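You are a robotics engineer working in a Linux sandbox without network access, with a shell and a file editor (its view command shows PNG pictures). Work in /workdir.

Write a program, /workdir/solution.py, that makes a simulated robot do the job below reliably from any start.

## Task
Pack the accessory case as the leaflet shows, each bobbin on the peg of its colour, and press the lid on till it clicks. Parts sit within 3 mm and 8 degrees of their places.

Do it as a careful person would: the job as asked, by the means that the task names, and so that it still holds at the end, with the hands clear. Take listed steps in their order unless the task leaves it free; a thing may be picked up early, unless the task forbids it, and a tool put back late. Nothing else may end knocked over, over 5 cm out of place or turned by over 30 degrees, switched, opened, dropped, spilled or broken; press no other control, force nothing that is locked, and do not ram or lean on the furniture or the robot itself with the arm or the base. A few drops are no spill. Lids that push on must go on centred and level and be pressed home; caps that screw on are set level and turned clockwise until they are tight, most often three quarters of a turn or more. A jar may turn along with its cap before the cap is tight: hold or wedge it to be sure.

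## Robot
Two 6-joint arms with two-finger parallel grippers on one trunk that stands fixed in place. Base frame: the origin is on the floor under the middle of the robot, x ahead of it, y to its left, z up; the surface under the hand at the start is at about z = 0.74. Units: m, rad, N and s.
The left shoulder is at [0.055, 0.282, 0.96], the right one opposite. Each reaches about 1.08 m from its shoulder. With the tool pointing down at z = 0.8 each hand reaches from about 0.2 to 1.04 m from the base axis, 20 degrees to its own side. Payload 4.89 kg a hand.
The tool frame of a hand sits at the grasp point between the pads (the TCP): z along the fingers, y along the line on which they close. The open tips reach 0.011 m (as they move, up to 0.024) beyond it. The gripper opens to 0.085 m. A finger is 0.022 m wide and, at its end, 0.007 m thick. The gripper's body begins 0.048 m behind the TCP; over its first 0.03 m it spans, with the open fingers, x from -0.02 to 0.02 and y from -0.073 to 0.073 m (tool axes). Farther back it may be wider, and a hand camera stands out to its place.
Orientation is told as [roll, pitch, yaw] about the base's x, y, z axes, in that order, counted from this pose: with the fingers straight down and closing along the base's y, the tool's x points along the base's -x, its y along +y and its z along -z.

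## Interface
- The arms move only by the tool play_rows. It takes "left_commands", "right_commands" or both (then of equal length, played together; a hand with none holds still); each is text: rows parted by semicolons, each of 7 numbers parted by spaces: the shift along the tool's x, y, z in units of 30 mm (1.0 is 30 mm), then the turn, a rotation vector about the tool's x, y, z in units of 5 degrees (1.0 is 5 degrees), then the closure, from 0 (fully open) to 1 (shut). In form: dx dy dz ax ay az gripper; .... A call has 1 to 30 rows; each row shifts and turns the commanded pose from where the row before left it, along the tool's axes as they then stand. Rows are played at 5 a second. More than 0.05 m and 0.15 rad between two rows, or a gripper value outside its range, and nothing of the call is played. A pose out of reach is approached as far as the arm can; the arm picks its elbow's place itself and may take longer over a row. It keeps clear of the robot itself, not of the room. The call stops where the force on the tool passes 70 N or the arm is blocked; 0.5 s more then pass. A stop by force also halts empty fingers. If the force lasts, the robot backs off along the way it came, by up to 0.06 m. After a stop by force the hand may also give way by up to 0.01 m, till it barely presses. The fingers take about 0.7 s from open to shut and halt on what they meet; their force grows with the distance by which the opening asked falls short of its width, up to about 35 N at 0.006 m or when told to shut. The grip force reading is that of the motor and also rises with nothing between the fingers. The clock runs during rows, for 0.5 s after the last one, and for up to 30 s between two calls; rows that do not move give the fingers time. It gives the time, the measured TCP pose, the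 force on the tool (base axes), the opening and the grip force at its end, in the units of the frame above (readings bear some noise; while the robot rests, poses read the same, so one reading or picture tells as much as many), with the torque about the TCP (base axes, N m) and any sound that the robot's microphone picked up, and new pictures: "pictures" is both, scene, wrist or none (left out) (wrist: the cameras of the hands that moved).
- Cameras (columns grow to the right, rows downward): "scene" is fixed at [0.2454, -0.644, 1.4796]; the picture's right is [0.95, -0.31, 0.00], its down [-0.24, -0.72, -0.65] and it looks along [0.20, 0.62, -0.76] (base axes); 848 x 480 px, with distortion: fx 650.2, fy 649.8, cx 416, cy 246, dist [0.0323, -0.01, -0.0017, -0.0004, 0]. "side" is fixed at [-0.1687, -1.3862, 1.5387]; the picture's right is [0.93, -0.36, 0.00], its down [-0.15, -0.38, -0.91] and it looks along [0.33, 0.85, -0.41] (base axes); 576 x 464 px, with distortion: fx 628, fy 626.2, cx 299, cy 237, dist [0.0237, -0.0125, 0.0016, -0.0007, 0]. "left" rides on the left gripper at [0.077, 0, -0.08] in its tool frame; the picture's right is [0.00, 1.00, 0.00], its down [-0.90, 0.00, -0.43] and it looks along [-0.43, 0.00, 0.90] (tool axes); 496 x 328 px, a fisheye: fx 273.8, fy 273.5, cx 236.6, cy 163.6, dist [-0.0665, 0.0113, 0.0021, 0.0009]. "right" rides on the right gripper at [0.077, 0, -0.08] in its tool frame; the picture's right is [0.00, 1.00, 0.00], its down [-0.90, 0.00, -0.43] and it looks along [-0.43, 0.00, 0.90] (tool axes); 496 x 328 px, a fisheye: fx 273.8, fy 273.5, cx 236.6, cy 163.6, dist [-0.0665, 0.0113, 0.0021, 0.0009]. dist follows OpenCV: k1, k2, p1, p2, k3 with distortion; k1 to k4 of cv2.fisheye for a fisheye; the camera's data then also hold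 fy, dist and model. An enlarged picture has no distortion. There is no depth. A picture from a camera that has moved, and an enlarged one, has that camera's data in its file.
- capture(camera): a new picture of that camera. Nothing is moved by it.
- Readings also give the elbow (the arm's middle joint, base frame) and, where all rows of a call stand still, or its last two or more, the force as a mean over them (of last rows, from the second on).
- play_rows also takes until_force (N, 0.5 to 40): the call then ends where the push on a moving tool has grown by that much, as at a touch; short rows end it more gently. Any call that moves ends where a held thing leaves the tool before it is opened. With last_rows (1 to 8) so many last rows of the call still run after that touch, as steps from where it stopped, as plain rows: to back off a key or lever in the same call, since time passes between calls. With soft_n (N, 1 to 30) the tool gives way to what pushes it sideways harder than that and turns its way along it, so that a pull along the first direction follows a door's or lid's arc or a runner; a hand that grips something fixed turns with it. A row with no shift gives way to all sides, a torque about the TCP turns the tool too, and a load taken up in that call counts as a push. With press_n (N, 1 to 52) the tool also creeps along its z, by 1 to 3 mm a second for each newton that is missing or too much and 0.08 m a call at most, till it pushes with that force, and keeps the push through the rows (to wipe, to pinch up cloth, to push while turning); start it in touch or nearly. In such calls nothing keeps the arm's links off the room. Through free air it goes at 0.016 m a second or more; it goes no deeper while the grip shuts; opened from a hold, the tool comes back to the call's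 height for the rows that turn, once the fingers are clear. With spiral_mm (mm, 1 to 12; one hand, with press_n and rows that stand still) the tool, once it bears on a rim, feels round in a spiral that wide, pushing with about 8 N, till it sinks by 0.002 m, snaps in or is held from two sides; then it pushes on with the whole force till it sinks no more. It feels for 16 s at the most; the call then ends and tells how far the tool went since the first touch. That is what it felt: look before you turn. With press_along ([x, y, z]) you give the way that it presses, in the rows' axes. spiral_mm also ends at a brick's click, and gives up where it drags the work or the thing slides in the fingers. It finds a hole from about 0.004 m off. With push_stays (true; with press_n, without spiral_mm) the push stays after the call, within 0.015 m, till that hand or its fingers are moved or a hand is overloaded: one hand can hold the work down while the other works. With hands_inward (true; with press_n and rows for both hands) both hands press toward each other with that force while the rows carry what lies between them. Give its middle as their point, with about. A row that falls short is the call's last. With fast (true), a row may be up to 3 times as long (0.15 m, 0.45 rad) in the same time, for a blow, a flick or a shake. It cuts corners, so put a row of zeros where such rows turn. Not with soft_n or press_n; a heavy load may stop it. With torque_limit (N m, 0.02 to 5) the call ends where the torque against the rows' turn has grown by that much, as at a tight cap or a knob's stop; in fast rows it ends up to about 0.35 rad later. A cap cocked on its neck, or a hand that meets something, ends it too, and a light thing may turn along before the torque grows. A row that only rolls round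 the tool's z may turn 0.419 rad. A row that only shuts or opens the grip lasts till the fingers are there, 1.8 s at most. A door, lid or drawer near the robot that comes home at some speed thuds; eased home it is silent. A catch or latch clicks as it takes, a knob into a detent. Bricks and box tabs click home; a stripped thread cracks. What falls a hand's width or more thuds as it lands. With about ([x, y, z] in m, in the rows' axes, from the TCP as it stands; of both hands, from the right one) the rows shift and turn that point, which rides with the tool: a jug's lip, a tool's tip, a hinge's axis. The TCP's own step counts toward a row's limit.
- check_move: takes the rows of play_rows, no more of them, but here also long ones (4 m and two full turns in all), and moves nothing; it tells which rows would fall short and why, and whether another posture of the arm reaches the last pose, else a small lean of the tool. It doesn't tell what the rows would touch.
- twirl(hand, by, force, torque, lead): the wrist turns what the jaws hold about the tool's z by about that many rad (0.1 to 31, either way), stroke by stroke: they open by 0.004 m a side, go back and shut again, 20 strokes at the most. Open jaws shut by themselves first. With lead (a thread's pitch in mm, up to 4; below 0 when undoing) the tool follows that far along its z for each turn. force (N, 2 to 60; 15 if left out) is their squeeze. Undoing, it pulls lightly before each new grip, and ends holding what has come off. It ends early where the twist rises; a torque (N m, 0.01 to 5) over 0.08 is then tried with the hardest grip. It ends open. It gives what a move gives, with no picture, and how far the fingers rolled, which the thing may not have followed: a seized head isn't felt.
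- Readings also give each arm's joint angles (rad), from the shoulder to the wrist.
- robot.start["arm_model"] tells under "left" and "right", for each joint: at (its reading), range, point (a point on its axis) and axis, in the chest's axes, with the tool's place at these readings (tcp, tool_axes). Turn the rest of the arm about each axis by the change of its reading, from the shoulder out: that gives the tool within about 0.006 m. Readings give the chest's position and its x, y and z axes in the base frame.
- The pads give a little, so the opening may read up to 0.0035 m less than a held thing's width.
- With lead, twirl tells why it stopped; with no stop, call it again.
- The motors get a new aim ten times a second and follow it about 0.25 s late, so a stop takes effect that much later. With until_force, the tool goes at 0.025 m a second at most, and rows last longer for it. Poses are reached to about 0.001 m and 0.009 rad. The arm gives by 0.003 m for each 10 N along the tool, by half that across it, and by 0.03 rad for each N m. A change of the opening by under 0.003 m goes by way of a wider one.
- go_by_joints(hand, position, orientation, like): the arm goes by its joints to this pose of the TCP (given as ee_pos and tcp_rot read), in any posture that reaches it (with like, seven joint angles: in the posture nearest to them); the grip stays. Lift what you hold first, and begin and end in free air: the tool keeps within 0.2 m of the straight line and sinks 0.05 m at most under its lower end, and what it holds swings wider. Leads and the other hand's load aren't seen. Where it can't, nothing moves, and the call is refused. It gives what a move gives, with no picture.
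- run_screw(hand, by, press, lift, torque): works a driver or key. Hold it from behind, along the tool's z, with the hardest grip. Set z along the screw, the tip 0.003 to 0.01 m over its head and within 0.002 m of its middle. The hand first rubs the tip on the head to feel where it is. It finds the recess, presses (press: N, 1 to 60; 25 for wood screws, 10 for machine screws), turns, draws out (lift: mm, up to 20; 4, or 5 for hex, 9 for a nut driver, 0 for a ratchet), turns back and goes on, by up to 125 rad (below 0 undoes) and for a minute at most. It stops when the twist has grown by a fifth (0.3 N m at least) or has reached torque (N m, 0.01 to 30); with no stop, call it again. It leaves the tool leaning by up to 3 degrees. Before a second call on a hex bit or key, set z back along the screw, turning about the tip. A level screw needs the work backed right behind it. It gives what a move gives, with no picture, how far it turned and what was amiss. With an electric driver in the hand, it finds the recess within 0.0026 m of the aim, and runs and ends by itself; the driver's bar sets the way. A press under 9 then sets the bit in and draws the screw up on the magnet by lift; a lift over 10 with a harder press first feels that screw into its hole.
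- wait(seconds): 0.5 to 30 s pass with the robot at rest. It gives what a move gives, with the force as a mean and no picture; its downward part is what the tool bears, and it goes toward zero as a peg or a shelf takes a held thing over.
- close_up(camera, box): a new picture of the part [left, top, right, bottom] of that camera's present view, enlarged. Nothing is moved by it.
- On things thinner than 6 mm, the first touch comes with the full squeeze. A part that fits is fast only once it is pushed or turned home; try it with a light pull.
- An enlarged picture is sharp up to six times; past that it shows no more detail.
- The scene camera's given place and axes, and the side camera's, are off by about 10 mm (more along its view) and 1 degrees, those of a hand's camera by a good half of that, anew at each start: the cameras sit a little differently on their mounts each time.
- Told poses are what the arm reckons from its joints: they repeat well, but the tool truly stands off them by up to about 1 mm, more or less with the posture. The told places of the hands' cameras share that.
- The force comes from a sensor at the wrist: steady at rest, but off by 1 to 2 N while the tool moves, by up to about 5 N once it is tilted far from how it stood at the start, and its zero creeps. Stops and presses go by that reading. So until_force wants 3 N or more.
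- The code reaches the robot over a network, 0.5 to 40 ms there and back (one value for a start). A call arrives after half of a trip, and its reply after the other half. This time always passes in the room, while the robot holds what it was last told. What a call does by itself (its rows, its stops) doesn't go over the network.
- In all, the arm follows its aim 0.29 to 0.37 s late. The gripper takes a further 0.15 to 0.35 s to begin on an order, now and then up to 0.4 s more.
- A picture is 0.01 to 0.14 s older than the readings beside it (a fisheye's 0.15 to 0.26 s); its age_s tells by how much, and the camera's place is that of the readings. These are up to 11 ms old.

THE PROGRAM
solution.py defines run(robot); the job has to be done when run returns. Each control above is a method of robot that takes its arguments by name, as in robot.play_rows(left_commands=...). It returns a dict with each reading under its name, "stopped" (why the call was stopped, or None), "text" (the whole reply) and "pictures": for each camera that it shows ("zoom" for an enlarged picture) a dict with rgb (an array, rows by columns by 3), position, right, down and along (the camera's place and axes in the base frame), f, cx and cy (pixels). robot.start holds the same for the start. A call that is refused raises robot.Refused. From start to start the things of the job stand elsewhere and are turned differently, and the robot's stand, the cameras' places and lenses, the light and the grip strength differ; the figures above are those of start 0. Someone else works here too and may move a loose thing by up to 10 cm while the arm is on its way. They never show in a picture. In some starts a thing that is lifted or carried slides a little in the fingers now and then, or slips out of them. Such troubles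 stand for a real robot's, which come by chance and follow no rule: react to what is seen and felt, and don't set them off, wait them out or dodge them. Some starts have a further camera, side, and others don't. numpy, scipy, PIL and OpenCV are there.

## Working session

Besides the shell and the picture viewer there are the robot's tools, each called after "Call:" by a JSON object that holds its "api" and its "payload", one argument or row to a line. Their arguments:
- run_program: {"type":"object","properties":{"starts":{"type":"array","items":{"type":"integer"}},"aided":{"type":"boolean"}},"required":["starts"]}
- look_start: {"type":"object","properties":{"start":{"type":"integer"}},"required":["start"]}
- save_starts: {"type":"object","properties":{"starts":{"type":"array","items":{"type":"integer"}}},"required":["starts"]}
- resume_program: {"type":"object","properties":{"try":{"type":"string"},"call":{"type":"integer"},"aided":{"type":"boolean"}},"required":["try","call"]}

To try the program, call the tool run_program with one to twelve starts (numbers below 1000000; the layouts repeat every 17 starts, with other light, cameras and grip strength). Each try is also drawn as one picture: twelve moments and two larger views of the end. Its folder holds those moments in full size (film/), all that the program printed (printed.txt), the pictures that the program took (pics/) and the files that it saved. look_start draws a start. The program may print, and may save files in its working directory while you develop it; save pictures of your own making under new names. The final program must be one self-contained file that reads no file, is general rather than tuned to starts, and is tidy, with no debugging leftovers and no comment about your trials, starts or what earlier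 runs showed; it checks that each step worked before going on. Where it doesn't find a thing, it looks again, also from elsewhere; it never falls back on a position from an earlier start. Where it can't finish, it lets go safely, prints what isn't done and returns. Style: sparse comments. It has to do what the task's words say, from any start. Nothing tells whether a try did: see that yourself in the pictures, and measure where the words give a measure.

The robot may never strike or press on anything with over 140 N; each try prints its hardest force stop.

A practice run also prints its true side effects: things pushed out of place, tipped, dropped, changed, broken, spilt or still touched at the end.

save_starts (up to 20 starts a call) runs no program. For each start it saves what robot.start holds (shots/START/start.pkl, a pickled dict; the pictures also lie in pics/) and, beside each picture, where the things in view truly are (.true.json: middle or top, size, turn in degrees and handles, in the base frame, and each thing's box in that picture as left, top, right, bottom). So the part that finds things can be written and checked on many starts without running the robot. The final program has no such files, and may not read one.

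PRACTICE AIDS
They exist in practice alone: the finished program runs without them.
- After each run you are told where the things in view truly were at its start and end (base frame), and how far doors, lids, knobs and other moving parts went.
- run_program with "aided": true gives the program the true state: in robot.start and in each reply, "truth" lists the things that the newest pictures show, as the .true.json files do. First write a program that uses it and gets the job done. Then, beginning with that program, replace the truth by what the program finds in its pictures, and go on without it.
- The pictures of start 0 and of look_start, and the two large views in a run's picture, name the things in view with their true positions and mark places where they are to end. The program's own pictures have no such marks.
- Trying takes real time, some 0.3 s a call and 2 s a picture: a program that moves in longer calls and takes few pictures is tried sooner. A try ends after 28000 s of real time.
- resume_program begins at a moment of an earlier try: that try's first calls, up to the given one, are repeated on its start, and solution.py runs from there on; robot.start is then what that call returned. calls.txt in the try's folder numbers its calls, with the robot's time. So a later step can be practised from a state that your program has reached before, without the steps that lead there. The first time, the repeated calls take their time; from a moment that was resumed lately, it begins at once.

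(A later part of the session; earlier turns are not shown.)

View /workdir/view/a.png

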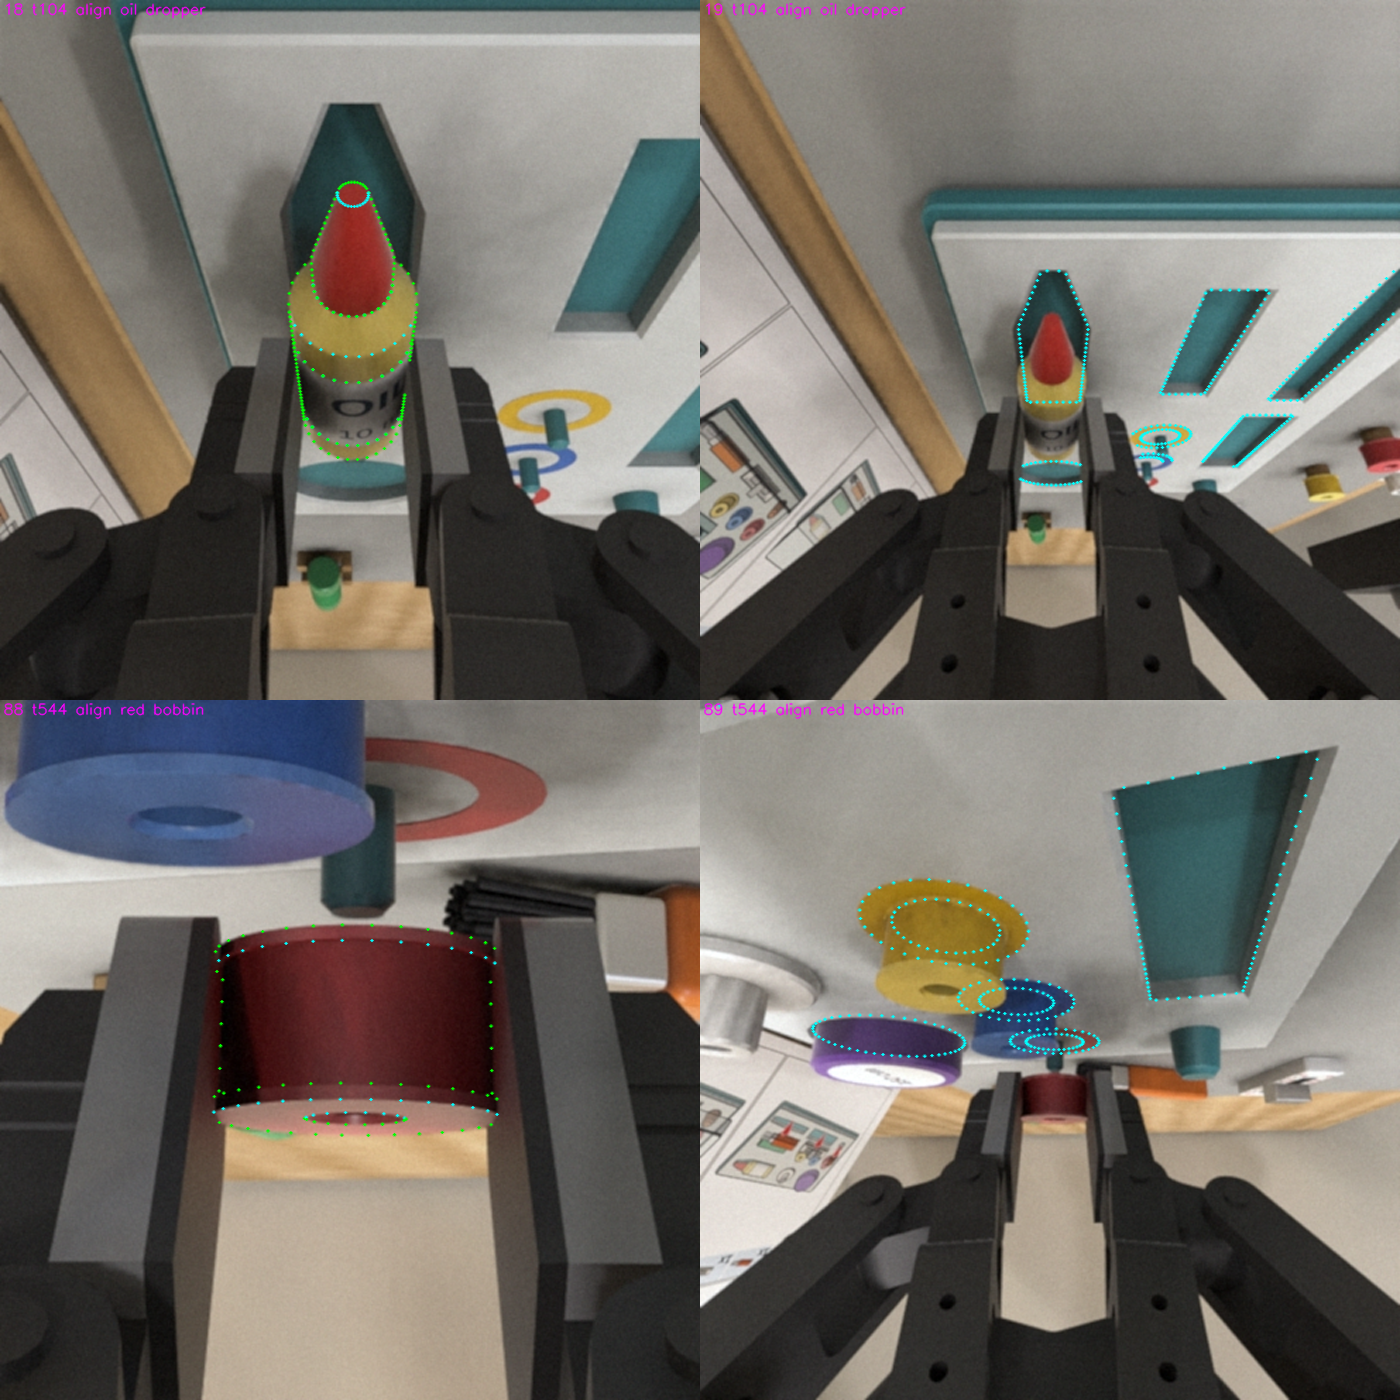

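```bash
cd /workdir; ls; wc -l src/*.py; cat build.py; cat src/g_job.py
```

```text
all_truth.txt
build.py
dev
lm.py
mont.py
pics
runs
shots
solution.py
src
start0
view
  181 src/a_geometry.py
  239 src/b_vision.py
  247 src/c_things.py
  326 src/d_room.py
  277 src/e_arm.py
  118 src/f_plan.py
  356 src/g_job.py
 1744 total
import sys,glob
src='\n\n'.join(open(f).read().rstrip('\n')+'\n' for f in sorted(glob.glob('/workdir/src/*.py')))
for extra in sys.argv[1:]:
    src+='\n\n'+open(f'/workdir/dev/{extra}.py').read()
open('/workdir/solution.py','w').write(src)
print(len(src.splitlines()),'lines')
# ---------------------------------------------------------------- the job

TILES = [(-150, -110), (70, -110), (70, 100), (70, 310), (-150, 310), (-150, 100), (-70, -290)]
OUTER_TILES = [(-150, -450), (70, -450), (150, -250), (150, 0), (150, 250), (70, 500), (-150, 500)]
SLANTED = (-16, -24)
ATTEMPTS = 16


class Failure(Exception):
    """The job cannot go on."""


class Job:
    def __init__(self, robot):
        self.room = Room()
        self.arms = [Arm(robot, side, self.room) for side in ('left', 'right')]
        self.arm, self.parts, self.lid = self.arms[0], [], case_lid()
        self.origin, self.is_shut = None, False

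    def use(self, arm):
        if arm is not self.arm:
            self.arm.park()
            self.arm = arm
        if not arm.is_calibrated:
            arm.calibrate()
        return arm

    def look(self, point, radius, distance, **choice):
        self.room.refresh()
        arm = self.arm if self.arm.load else min(
            self.arms, key=lambda arm: arm.viewpoints(point, distance, **choice)[1].min() + 1.5 * (arm is not self.arm))
        return self.use(arm).look(point, radius, distance, **choice)

    def look_at_tile(self, tile, **choice):
        return self.look(np.array([*tile, BOARD]) * MM, 0.15, 0.33, **choice)

    def locate_case(self):
        arm = self.arm
        for x, y in ((0, 0), (0, 0.2), (0, -0.2), (0.15, 0), (-0.15, 0)):
            with contextlib.suppress(Setback):
                fit = find_case(arm.look(np.array([x, y, 0]), 0.3, 0.42, yaws=[0], leans=[-10]))
                if fit.score > FAIR:
                    arm.set_frame(arm.frame @ nudged(fit.T, np.r_[0, 0, 0, rotvec(swing(fit.T[:3, 2], Z))]))
                    return arm.calibrate()
        raise Failure('the case was not found')

    def locate_leaflet(self):
        for y in (0, 0.15, -0.15):
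            with contextlib.suppress(Setback):
                view = self.arm.look(np.array([0.2, y, 0.03]), 0.3, 0.45, yaws=[0, 20, -20], leans=[-25])
                place = find_leaflet([view])
                if place is not None:
                    return place
        raise Failure('the leaflet was not found')

    def survey(self):
        room, (first, second) = self.room, self.arms
        second.park()
        self.parts = packing_list(ring_colours(self.locate_case()))
        second.set_frame(first.frame)
        room.leaflet = [(LEAFLET, self.locate_leaflet())]
        room.draw(room.fixtures, *room.leaflet[0], 5 * MM)
        room.draw(room.fixtures, STAND, inv(first.frame))
        room.things = [self.lid, *self.parts]
        views, doubtful = [self.look_at_tile(tile) for tile in TILES], []
        for part in sorted(room.things, key=lambda part: (part.colour == 'white', -part.body.radius)):
            found = sight(views, part, room)
            part.at = found.T if found.merit > FAINT else None
            if found.merit < SURE:
                doubtful.append(part)
        for part in doubtful:
            with contextlib.suppress(Setback, Failure):
                self.locate(part)

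    def see_case(self, view, hiding=()):
        """The pose in which the view shows the case; if it has been moved away, it is sought."""
        case = sight_case(view, self.room, [*self.room.blockers(), *hiding])
        if case is None:
            self.find_case_again()
            raise Setback('the case has moved')
        return case

    def find_case_again(self):
        room = self.room
        for yaws in ((0, 15, -15), (60, -60)):
            view = self.look(room.case[:3, 3], 0.22, 0.38, yaws=yaws)
            change = room.case @ inv(flattened(find_case(view).T))
            case = sight_case(view.moved(change), room, room.blockers())
            if case is not None:
                return room.move_case(inv(change) @ case)
        raise Setback('the case is not seen')

    def registered(self, views, view):
        """Adds a view of the case. The first tells where it stands; later ones are moved to agree."""
        case = self.see_case(view)
        if not views:
            self.room.move_case(case)
        return [*views, view.moved(self.room.case @ inv(case))]

    def examine(self, part, views=()):
        """Measures the part from close by and from several sides; tells how surely it is there."""
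        part.is_sharp = False
        for _ in range(3):
            in_case = self.room.is_over_case(part.at)
            radius = 0.07 if in_case else part.shape.radius + 0.025
            view = self.look(part.at[:3, 3], radius, 0.2, earlier=views, leans=SLANTED)
            views = self.registered(views, view) if in_case else [*views, view]
            found = sight(views, part, self.room, places=2)
            if found.merit > FAINT:
                if norm((found.T - part.at)[:3, 3]) > 0.025:
                    views = views[-1:]
                part.at = found.T
            if len(views) > 1 and not FAINT < found.merit < SURE:
                break
        merit = found.merit if len(views) > 1 else 0
        part.is_sharp = merit > FAINT
        return merit

    def locate(self, part, views=()):
        """Finds the part where it was, or else round there, or else anywhere on the table."""
        last = part.at
        near = [] if last is None else [tuple(last[:2, 3] / MM)]
        tiles = near + sorted(TILES, key=lambda tile: sum(norm(np.subtract(tile, n)) for n in near)) + OUTER_TILES
        for least, choice in ((FAIR, {}), (0.35, dict(leans=SLANTED, yaws=(75, -75, 120, -120)))):
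            part.at = last
            if last is not None and self.examine(part, () if choice else views) > least:
                return
            for tile in tiles:
                part.at = None
                with contextlib.suppress(Setback):
                    found = sight([self.look_at_tile(tile, **choice)], part, self.room)
                    part.at = found.T
                    if found.merit > FAINT and self.examine(part) > least:
                        return
        part.at = None
        raise Failure(f'the {part.name} was not found')

    def is_seated(self, part, T):
        shift, turn = part.apart(T, self.room.case @ part.seat)
        return shift < 2.4 * MM and turn < 6.5 * DEG

    def approach(self, part):
        """Brings a hand in front of the best grasp that it can get to."""
        self.room.refresh(without=part)
        options = moves(self.room, self.arms, part, [1.0 * (arm is not self.arm) for arm in self.arms])
        for move in itertools.islice(options, 12):
            self.room.refresh()
            arm, tool = move.arm, move.lying @ move.grasp
            try:
                self.use(arm).opening = move.opening
                arm.travel(backed(tool), then=line(backed(tool), tool))
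                return move
            except Setback:
                arm.failures.append((tool, np.inf))
                self.room.refresh(without=part)
        raise Setback(f'the {part.name} is out of reach')

    def pick(self, part):
        move = self.approach(part)
        arm = move.arm
        view = arm.zoom(part.at[:3, 3], part.shape.radius + 0.015)
        fit = Fit([view], part.shape, move.lying, (2.5, 2, 1, 1, 0.5), self.room.screens(part),
                  belief(move.lying, (2 * MM, 2 * MM, 0.5 * MM), (0.01, 0.01, 0.03)))
        if fit.edge_score < FAIR or norm((fit.T - move.lying)[:3, 3]) > 3 * MM:
            arm.failures.append((move.lying @ move.grasp, 0.3))
            raise Setback(f'the {part.name} has moved')
        lying = part.nearest(fit.T, move.lying)
        tool = lying @ move.grasp
        arm.move(line(arm.aim, backed(tool)), still=0)
        why = arm.feel(backed(tool, 0.016), 5 * MM) or arm.feel(tool, 2 * MM)
        if why and norm((arm.tool - tool)[:3, 3]) > 2 * MM:
            arm.failures.append((tool, 1))
            raise Setback('the fingers met something')
        arm.grip(move.width - SQUEEZE)
        if not -4.5 < arm.width - move.width < 2.5:
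            arm.failures.append((tool, 0.5))
            arm.grip(move.opening)
            raise Setback(f'the {part.name} is not in the fingers as meant')
        arm.load, self.origin, part.at = (part, inv(arm.aim) @ lying), lying, None
        return move

    def align(self, stage, tool):
        """Looks at the load and the case; gives the tool pose that sets the load down."""
        arm = self.arm
        part, held = arm.load
        view = arm.zoom((arm.tool @ held)[:3, 3], part.shape.radius + 0.012)
        fit = sight_held(view.moved(inv(arm.tool)), part, held)
        if not arm.is_holding or fit.score < FAINT:
            raise Setback(f'the {part.name} is not seen in the fingers')
        arm.load, target = (part, fit.T), stage
        if stage is None:
            view = arm.zoom((self.room.case @ part.seat)[:3, 3] * (1, 1, 0), 0.08)
            case = self.see_case(view, [(part.shape, arm.tool @ fit.T)])
            self.room.move_case(case)
            target = case @ part.seat
        return part.nearest(target, tool @ fit.T) @ inv(fit.T)

    def hover(self, stage):
        """Carries the load to just over its seat or a stage; gives the tool pose that sets it down."""
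        arm, part = self.arm, self.arm.load[0]
        for _ in range(3):
            self.room.refresh()
            for _, planned in placings(self.room, arm, self.room.case @ part.seat if stage is None else stage)[:6]:
                if arm.route(raised(planned, HOVER), [planned, backed(planned)]):
                    break
                arm.failures.append((planned, 3))
            else:
                raise Setback(f'the {part.name} cannot be set down as it is held')
            arm.travel(raised(planned, HOVER))
            tool = self.align(stage, planned)
            if is_near(tool, planned, 5 * MM, 6 * DEG):
                break
        for _ in range(3):
            above = raised(tool, max((arm.aim - tool)[2, 3], part.entry + 4 * MM))
            arm.move(line(arm.aim, above) + line(above, raised(tool, part.entry + 4 * MM), 0.012))
            planned, tool = tool, self.align(stage, tool)
            if is_near(tool, planned, 1.5 * MM, 2 * DEG):
                return tool
        raise Setback(f'the {part.name} keeps sliding')

    def lower(self, stage):
        """Sets the load down, working it in where it catches on a rim or a peg."""
        arm, part = self.arm, self.arm.load[0]
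        tool = self.hover(stage)
        self.room.refresh()
        room = self.room.room_under(carry(tool, hand_points(arm.held_width, SPARE)[0]), 1)
        depth = np.clip(room - LEAST_ROOM, -MOST_DROP, 1.5 * MM)
        arm.move(line(arm.aim, raised(tool, part.entry + 3 * MM)), still=0)
        arm.feel(raised(tool, -depth), 1.2 * MM, 4)

        def height():
            if not arm.is_holding:
                raise Setback(f'the {part.name} slipped out')
            return (arm.tool - tool)[2, 3] + min(depth, 0)

        if stage is None and height() > 1.5 * MM:
            arm.press(10, 5)
        if stage is None and height() > 2.5 * MM:
            arm.press(8, 3, spiral_mm=3)
        if height() > (2.5 if stage is None else 5) * MM:
            raise Setback(f'the {part.name} does not go down')

    def place(self, stage):
        arm, part = self.arm, self.arm.load[0]
        for tries_left in (2, 1, 0):
            try:
                self.lower(stage)
                if part is self.lid and stage is None:
                    self.press_lid()
                break
            except Setback:
                arm.grip(arm.opening)
                if not (arm.is_holding and tries_left):
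                    raise
                arm.move(line(arm.aim, raised(arm.aim, 0.02), 0.01), still=0)
        part.at = arm.tool @ arm.load[1]
        arm.let_go(arm.held_width + SPARE)

    def press_lid(self):
        arm = self.arm
        for force in (28, 36, 45):
            arm.heard = ''
            arm.press(force, 10)
            if 'snap' in arm.heard or 'click' in arm.heard:
                self.is_shut = True
                return
        raise Setback('the lid does not click')

    def recover(self):
        """Frees the hand after a setback, setting down what it still holds."""
        arm = self.arm
        arm.grip(arm.opening)
        self.room.refresh()
        if arm.is_holding:
            spots = [(placings(self.room, arm, T), T) for T in stages(self.room, arm.load[0])]
            spots = sorted((spot for spot in spots if spot[0]), key=lambda spot: spot[0][0][0])
            for stage in [*(T for _, T in spots[:2]), self.origin]:
                with contextlib.suppress(Setback):
                    if arm.is_holding:
                        return self.place(stage)
        if arm.load:
            part, held = arm.load
            if arm.is_holding:
                arm.feel(raised(arm.aim, TABLE * MM - arm.aim[2, 3]), 3 * MM)
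            part.at = self.room.rested(part, arm.tool @ held)
            arm.let_go(arm.held_width + SPARE)
        elif not arm.is_free(arm.aim[None])[0]:
            arm.move(line(arm.aim, backed(arm.aim), 0.02))

    def review(self, part):
        """Looks whether the loose things round the part are still where they were."""
        view = self.look_at_tile(part.at[:2, 3] / MM)
        for thing in self.room.others(part):
            if norm((thing.at - part.at)[:2, 3]) < 0.14 and not self.room.is_over_case(thing.at):
                found = sight([view], thing, self.room, places=3)
                if found.merit > SURE and norm((found.T - thing.at)[:2, 3]) > 8 * MM:
                    thing.at, thing.is_sharp = found.T, False

    def pack(self, part):
        """Brings the part to its seat; tells whether it had to be taken up for that."""
        views, was_taken = [], False
        for _ in range(ATTEMPTS):
            try:
                self.locate(part, views)
                if part is not self.lid and self.is_seated(part, part.at):
                    return was_taken
                stage, was_taken = self.pick(part).stage, True
                self.place(stage)
                is_packed = stage is None and part is not self.lid
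                views = self.registered([], self.arm.zoom(part.at[:3, 3], 0.06)) if is_packed else []
            except Setback:
                views = []
                with contextlib.suppress(Setback):
                    self.recover()
                    if part.at is not None:
                        self.review(part)
            if self.is_shut:
                return True
        raise Failure(f'the {part.name} could not be put in its place')

    def strays(self):
        """The parts that two views of the whole case don't show in their seats."""
        views = []
        try:
            for _ in range(2):
                view = self.look(self.room.case[:3, 3], 0.125, 0.27, earlier=views, leans=(-10, -16))
                views = self.registered(views, view)
        except Setback:
            return self.parts
        sightings = [settle(views, part, part.at, self.room) for part in self.parts]
        return [part for part, found in zip(self.parts, sightings)
                if found.merit < FAIR or not self.is_seated(part, found.T)]

    def do(self):
        self.survey()
        for part in self.parts:
            self.pack(part)
        for _ in range(3):
            if not any([self.pack(part) for part in self.strays()]):
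                break
        self.pack(self.lid)

    def undone(self):
        names = [part.name for part in self.parts if part.at is None or not self.is_seated(part, part.at)]
        return (names if self.parts else ['all parts']) + [self.lid.name] * (not self.is_shut)


def run(robot):
    job = Job(robot)
    try:
        job.do()
    except (Failure, Setback) as reason:
        print(f'Not in place: {", ".join(job.undone())} ({reason})')
    with contextlib.suppress(Setback):
        job.room.refresh()
        job.arm.park()
```

```bash
cd /workdir; cat src/e_arm.py
```

```text
# ---------------------------------------------------------------- an arm and its camera

DOWN = pose(turn=np.diag([-1.0, 1.0, -1.0]))
MOUNT = pose((0.077, 0, -0.08), np.array([(0, 1, 0), (-0.9026, 0, -0.4305), (-0.4305, 0, 0.9026)]).T)
SURFACE = 0.74
OPEN, SQUEEZE, STAND_OFF = 85, 9, 0.07
RISES = np.array([0, 15, 30, 50, 80, 120, 170, 230, 300]) * MM


def line(A, B, pace=0.04, wind=0.0):
    """Poses from A to B, a row apart and slower at both ends; wind adds to the tool's roll."""
    shift, tilt = (B - A)[:3, 3], rotvec(swing(A[:3, 2], B[:3, 2]))
    roll = rotvec(inv(pose(turn=tilt) @ A) @ B)[2] + wind
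    need = max(norm(shift) / pace, (norm(tilt) + abs(roll)) / 0.14)
    count = int(np.ceil(need)) + 2 if need > 1e-6 else 0
    steps = np.array([min(i + 1, count - i, 3) for i in range(count)])
    return [nudged(A, np.r_[shift, tilt] * t) @ spin(Z, roll * t) for t in steps.cumsum() / steps.sum()]


def backed(tool, by=STAND_OFF):
    return tool @ pose(-Z * by)


def hand_eye(shots, hand_view, width, frame, others):
    """The camera's mount and the case's pose, from (view of the case, tool pose) and a view of the fingers."""
    sightings = []

    def note(fit, tool, turn_error):
        if fit.score < 0.4:
            raise Setback('the camera could not be calibrated')
        errors = inv(fit.information + np.eye(6)) + np.diag(np.repeat((3e-4, turn_error), 3) ** 2)
        sightings.append((tool, inv(fit.views[0].camera) @ fit.T, inv(np.linalg.cholesky(errors))))

    def misfit(guess):
        mount, case = nudged(MOUNT, guess[:6]), nudged(HERE, guess[6:])
        terms = [weight @ difference(tool @ mount @ seen, HERE if tool is HERE else case)
                 for tool, seen, weight in sightings]
        return np.concatenate([*terms, guess[:6] / np.repeat((0.01, 0.015), 3), rotvec(frame @ case)[:2] / 0.002])

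    for view, tool in shots:
        note(find_case(view, others), tool, 2e-3)
    guess = least_squares(misfit, np.zeros(12), x_scale=1e-3).x
    view = View(hand_view.picture, nudged(MOUNT, guess[:6]), hand_view.balance)
    fits = [Fit([view], pads(width), T, (4, 3, 2, 1, 1, 0.5), most=400, prior=belief(T, (0.003, 0.003, 0.01), 0.02))
            for T in (raised(HERE, dz * MM) for dz in range(-25, 26, 5))]
    note(max(fits, key=lambda fit: fit.score), HERE, 4e-3)
    guess = least_squares(misfit, guess, x_scale=1e-3).x
    return nudged(MOUNT, guess[:6]), nudged(HERE, guess[6:])


class Arm:
    """Moves one hand and takes its pictures. Its frame is the room's pose in the robot's base frame."""

    def __init__(self, robot, side, room):
        self.robot, self.side, self.room = robot, side, room
        self.sign = 1 if side == 'left' else -1
        self.lens = robot.start['pictures'][side]
        self.shoulder = np.add(robot.start['chest position'], robot.start['arm_model'][side]['point'][0])
        self.frame = pose((0.55, 0, SURFACE - TABLE * MM))
        self.mount, self.balance, self.is_calibrated = MOUNT, np.ones(3), False
        self.opening, self.load, self.reply = OPEN, None, robot.start
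        self.failures, self.heard = [], ''
        self.aim = self.tool = self.reading()

    def reading(self):
        turn = Rotation.from_euler('xyz', self.reply[f'{self.side}_tcp_rot']).as_matrix()
        return inv(self.frame) @ pose(self.reply[f'{self.side}_ee_pos'], turn) @ DOWN

    @property
    def width(self):
        return self.reply[f'{self.side}_width'] / MM

    @property
    def is_holding(self):
        return self.load is not None and self.width > self.opening + 3

    @property
    def held_width(self):
        return round(self.opening + SQUEEZE)

    def set_frame(self, frame):
        change = inv(frame) @ self.frame
        self.frame, self.aim, self.tool = frame, change @ self.aim, change @ self.tool

    def posture(self, tools):
        """For each tool pose: how strained the arm is (1 at its limits), the roll and the wrist."""
        T = self.frame @ tools
        y, z = T[:, :3, 1], T[:, :3, 2]
        hub = T[:, :3, 3] - 0.242 * z - self.shoulder
        offset, out = -0.134 * self.sign, norm(hub[:, :2], axis=1)
        heading = np.arctan2(hub[:, 1], hub[:, 0]) - np.arcsin(offset / np.maximum(out, 0.135))
        across = np.c_[-np.sin(heading), np.cos(heading), 0 * heading]
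        link = unit(np.cross(z, across))
        wrist = hub - 0.1 * link - offset * across
        span = norm(wrist, axis=1)
        roll = np.arctan2((y * link).sum(1), (y * np.cross(link, z)).sum(1))
        other_arm = norm(hub - (-0.06, -0.795 * self.sign, 0.04), axis=1)
        strain = np.max([(span - 0.7) / 0.1, (0.3 - span) / 0.1, (0.3 - out) / 0.1, (0.38 - other_arm) / 0.08,
                         (np.abs(roll) - 2.6) / 0.35, (np.abs((z * across).sum(1)) - 0.8) / 0.13], axis=0)
        joints = np.stack([hub, hub - 0.1 * link, wrist], 1) + self.shoulder
        return np.maximum(strain, 0), roll, carry(inv(self.frame), joints)

    def effort(self, tools):
        """A cost for holding each pose; infinite if out of reach or if the wrist lacks room."""
        strain, _, joints = self.posture(tools)
        return np.where((strain < 1) & (self.room.room_under(joints, 55) > 0.07), 0.6 * strain ** 2, np.inf)

    def shunned(self, tools):
        """A cost for being like a pose that has failed."""
        costs = np.zeros(len(tools))
        for tool, cost in self.failures:
            alike = ((norm(tools[:, :3, 3] - tool[:3, 3], axis=1) < 0.02)
                     & (norm(tools[:, :3, :3] - tool[:3, :3], axis=(1, 2)) < 0.5))
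            costs[alike] += cost
        return costs

    def is_free(self, tools):
        """Whether the hand and its load pass well over everything."""
        points = np.vstack(hand_points(round(self.width), 0))
        if self.load:
            part, held = self.load
            points = np.vstack([points, carry(held, thinned(part.body.skin, 6 * MM))])
        return self.room.room_under(spread(tools, points), 15) > 12 * MM

    def routes(self, start, goal):
        """Clear paths that rise, cross over and sink, the lowest and shortest first."""
        low, high = sorted((start[2, 3], goal[2, 3]))
        levels = [*high + RISES, *(low + RISES)[low + RISES < high][::-1]]
        for detour, level in itertools.product((False, True), levels):
            up, over = (raised(T, max(level - T[2, 3], 0)) for T in (start, goal))
            corner = pose(Z * max(level, 0.15)) @ DOWN if detour else up
            for wind in (0, 2 * np.pi, -2 * np.pi):
                crossing = [up, *line(up, corner), *line(corner, over, wind=wind)]
                path = [*line(start, up), *crossing[1:], *line(over, goal)] or [goal]
                tools = np.array(path)
                strain, roll, _ = self.posture(tools)
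                if np.abs(np.diff(roll)).max(initial=0) > 1 or not np.isfinite(self.effort(tools[3:])).all():
                    continue
                between = [B for A, C in itertools.pairwise(crossing) for B in (line(A, C) or [C])]
                if self.is_free(np.array([up, *between])).all():
                    yield path

    def rows(self, path):
        steps = [inv(A) @ B for A, B in itertools.pairwise([self.aim, *path])]
        rows = [(*step[:3, 3] / 0.03, *rotvec(step) / (5 * DEG), 1 - self.opening / OPEN) for step in steps]
        return {f'{self.side}_commands': ';'.join(' '.join(f'{v:.5f}' for v in row) for row in rows)}

    def can_follow(self, path):
        sample = [path[i] for i in np.linspace(0, len(path) - 1, min(len(path), 30)).round().astype(int)]
        try:
            return 'every row is in reach' in self.robot.check_move(**self.rows(sample))['text']
        except self.robot.Refused:
            return False

    def take(self, reply):
        before = self.reading()
        self.reply = reply
        self.heard += ''.join(text for text in reply['text'].splitlines() if text.startswith('heard'))
        self.tool = nudged(self.tool, difference(self.reading(), before))

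    def play(self, path, still=0, **options):
        """Leads the tool through the poses; tells why it stopped short, or None."""
        path = [*path, *[path[-1] if path else self.aim] * still]
        for first in range(0, len(path), 30):
            part = path[first:first + 30]
            self.take(self.robot.play_rows(**self.rows(part), **options))
            self.aim, why = part[-1], self.reply['stopped']
            miss = difference(self.tool, self.aim)
            if not why and (norm(miss[:3]) > 0.015 or norm(miss[3:]) > 0.08):
                why = 'the arm fell short'
            if why or 'press_n' in options:
                self.aim = self.tool
            if why:
                return why
        return None

    def move(self, path, still=3):
        why = self.play(path, still)
        if why:
            raise Setback(why)

    def route(self, goal, then=()):
        """A path to the goal from whose end the arm can go on through the further poses, or None."""
        paths = itertools.islice(self.routes(self.aim, goal), 4)
        return next((path for path in paths if self.can_follow([*path, *then])), None)

    def travel(self, goal, then=(), still=3):
        path = self.route(goal, then)
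        if not path:
            raise Setback('there is no clear way')
        self.move(path, still)

    def feel(self, goal, pace, force=5):
        """Goes straight to the goal, or until the hand meets something."""
        count = int(np.ceil(norm((goal - self.aim)[:3, 3]) / pace))
        step = difference(goal, self.aim)
        return self.play([nudged(self.aim, step * (k + 1) / count) for k in range(count)], until_force=force)

    def grip(self, opening):
        self.opening = float(np.clip(opening, 0, OPEN))
        self.play([], still=3)

    def press(self, force, rows, **options):
        """Pushes down with the force, then eases off."""
        down = (self.aim[:3, :3].T @ -Z).tolist()
        if not self.play([], rows, press_n=force, press_along=down, **options):
            self.play([], 3 + force // 8, press_n=2, press_along=down)

    def let_go(self, opening):
        self.load = None
        self.grip(opening)
        self.move(line(self.aim, backed(self.aim), 0.02))

    def park(self):
        goals = np.array([inv(self.frame) @ pose((0.46, y * self.sign, SURFACE + 0.33)) @ DOWN
                          for y in np.arange(0.53, 0.3, -0.02)])
        goal = goals[np.isfinite(self.effort(goals)).argmax()]
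        if norm((goal - self.aim)[:3, 3]) > 0.03:
            self.travel(goal, still=0)

    def picture(self, box):
        picture = self.robot.close_up(camera=self.side, box=[int(v) for v in box])['pictures']['zoom']
        axes = Rotation.from_matrix(np.stack([picture[key] for key in ('right', 'down', 'along')], 1))
        self.aim = self.tool = inv(self.frame) @ pose(picture['position'], axes.as_matrix()) @ inv(MOUNT)
        hand = [(shape(round(self.width)), self.tool) for shape in (fingers, palm)]
        return View(picture, self.tool @ self.mount, self.balance, hand + self.room.leaflet)

    def zoom(self, point, radius):
        """An enlarged picture of the ball round a point."""
        lens = self.lens
        ray = carry(inv(self.tool @ self.mount), point)
        off = angle(unit(ray), Z)
        bent = off * np.polyval([*lens['dist'][::-1], 1], off ** 2)
        size = np.array(lens['rgb'].shape[1::-1])
        middle = np.clip((lens['cx'], lens['cy']) + lens['f'] * bent * unit(ray[:2]), 20, size - 20)
        half = np.clip(lens['f'] * radius / norm(ray), 30, 190)
        return self.picture([*np.maximum(middle - half, 0), *np.minimum(middle + half, size)])

    def viewpoints(self, point, distance, earlier=(), yaws=range(0, 360, 15), leans=(14, 0, -16)):
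        """Tool poses from which the camera sees the point, and their costs.

        Poses close by are cheap, those that see it as the earlier views did are dear.
        """
        ahead = self.mount[:3, 3] + distance * spin(Y, -14 * DEG)[:3, 2]
        tools = np.array([pose(point, Z * yaw * DEG) @ DOWN @ spin(Y, lean * DEG) @ pose(-ahead)
                          for yaw in yaws for lean in leans])
        eyes = (tools @ self.mount)[:, :3, 3]
        sights = unit(eyes - point)
        costs = self.effort(tools) + 2 * (1 - sights[:, 2]) + np.where(self.is_free(tools), 0, np.inf)
        costs += [0.3 * norm(difference(tool, self.aim)[3:]) for tool in tools]
        for view in earlier:
            costs += 3 * np.exp(-(norm(sights - unit(view.eye - point), axis=1) / 0.45) ** 2)
        for shape, place in self.room.leaflet:
            costs += 3 * shape.hides(carry(inv(place), eyes), carry(inv(place), point))
        return tools, costs

    def look(self, point, radius, distance, **choice):
        tools, costs = self.viewpoints(point, distance, **choice)
        for k in np.argsort(costs)[:6]:
            if np.isfinite(costs[k]):
                with contextlib.suppress(Setback):
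                    self.opening = OPEN if self.load is None else self.opening
                    self.travel(tools[k])
                    return self.zoom(point, radius)
        raise Setback('there is no place to look from')

    def calibrate(self):
        """Finds how the camera truly sits and where the case is; gives the views of the case."""
        known = self.room.case
        shots = [(self.look(known[:3, 3], 0.14, 0.37, yaws=yaw + np.array([0, 15, -15]), leans=(0, -10)),
                  self.tool) for yaw in (0, 75, -75)]
        self.mount, case = hand_eye(shots, self.picture((80, 130, 400, 328)), round(self.width), self.frame,
                                    self.room.blockers())
        self.set_frame(self.frame @ case @ inv(known))
        views = [View(view.picture, known @ inv(case) @ tool @ self.mount, self.balance) for view, tool in shots]
        self.balance, self.is_calibrated = white_balance(views[0], known), True
        return [View(view.picture, view.camera, self.balance) for view in views]
```

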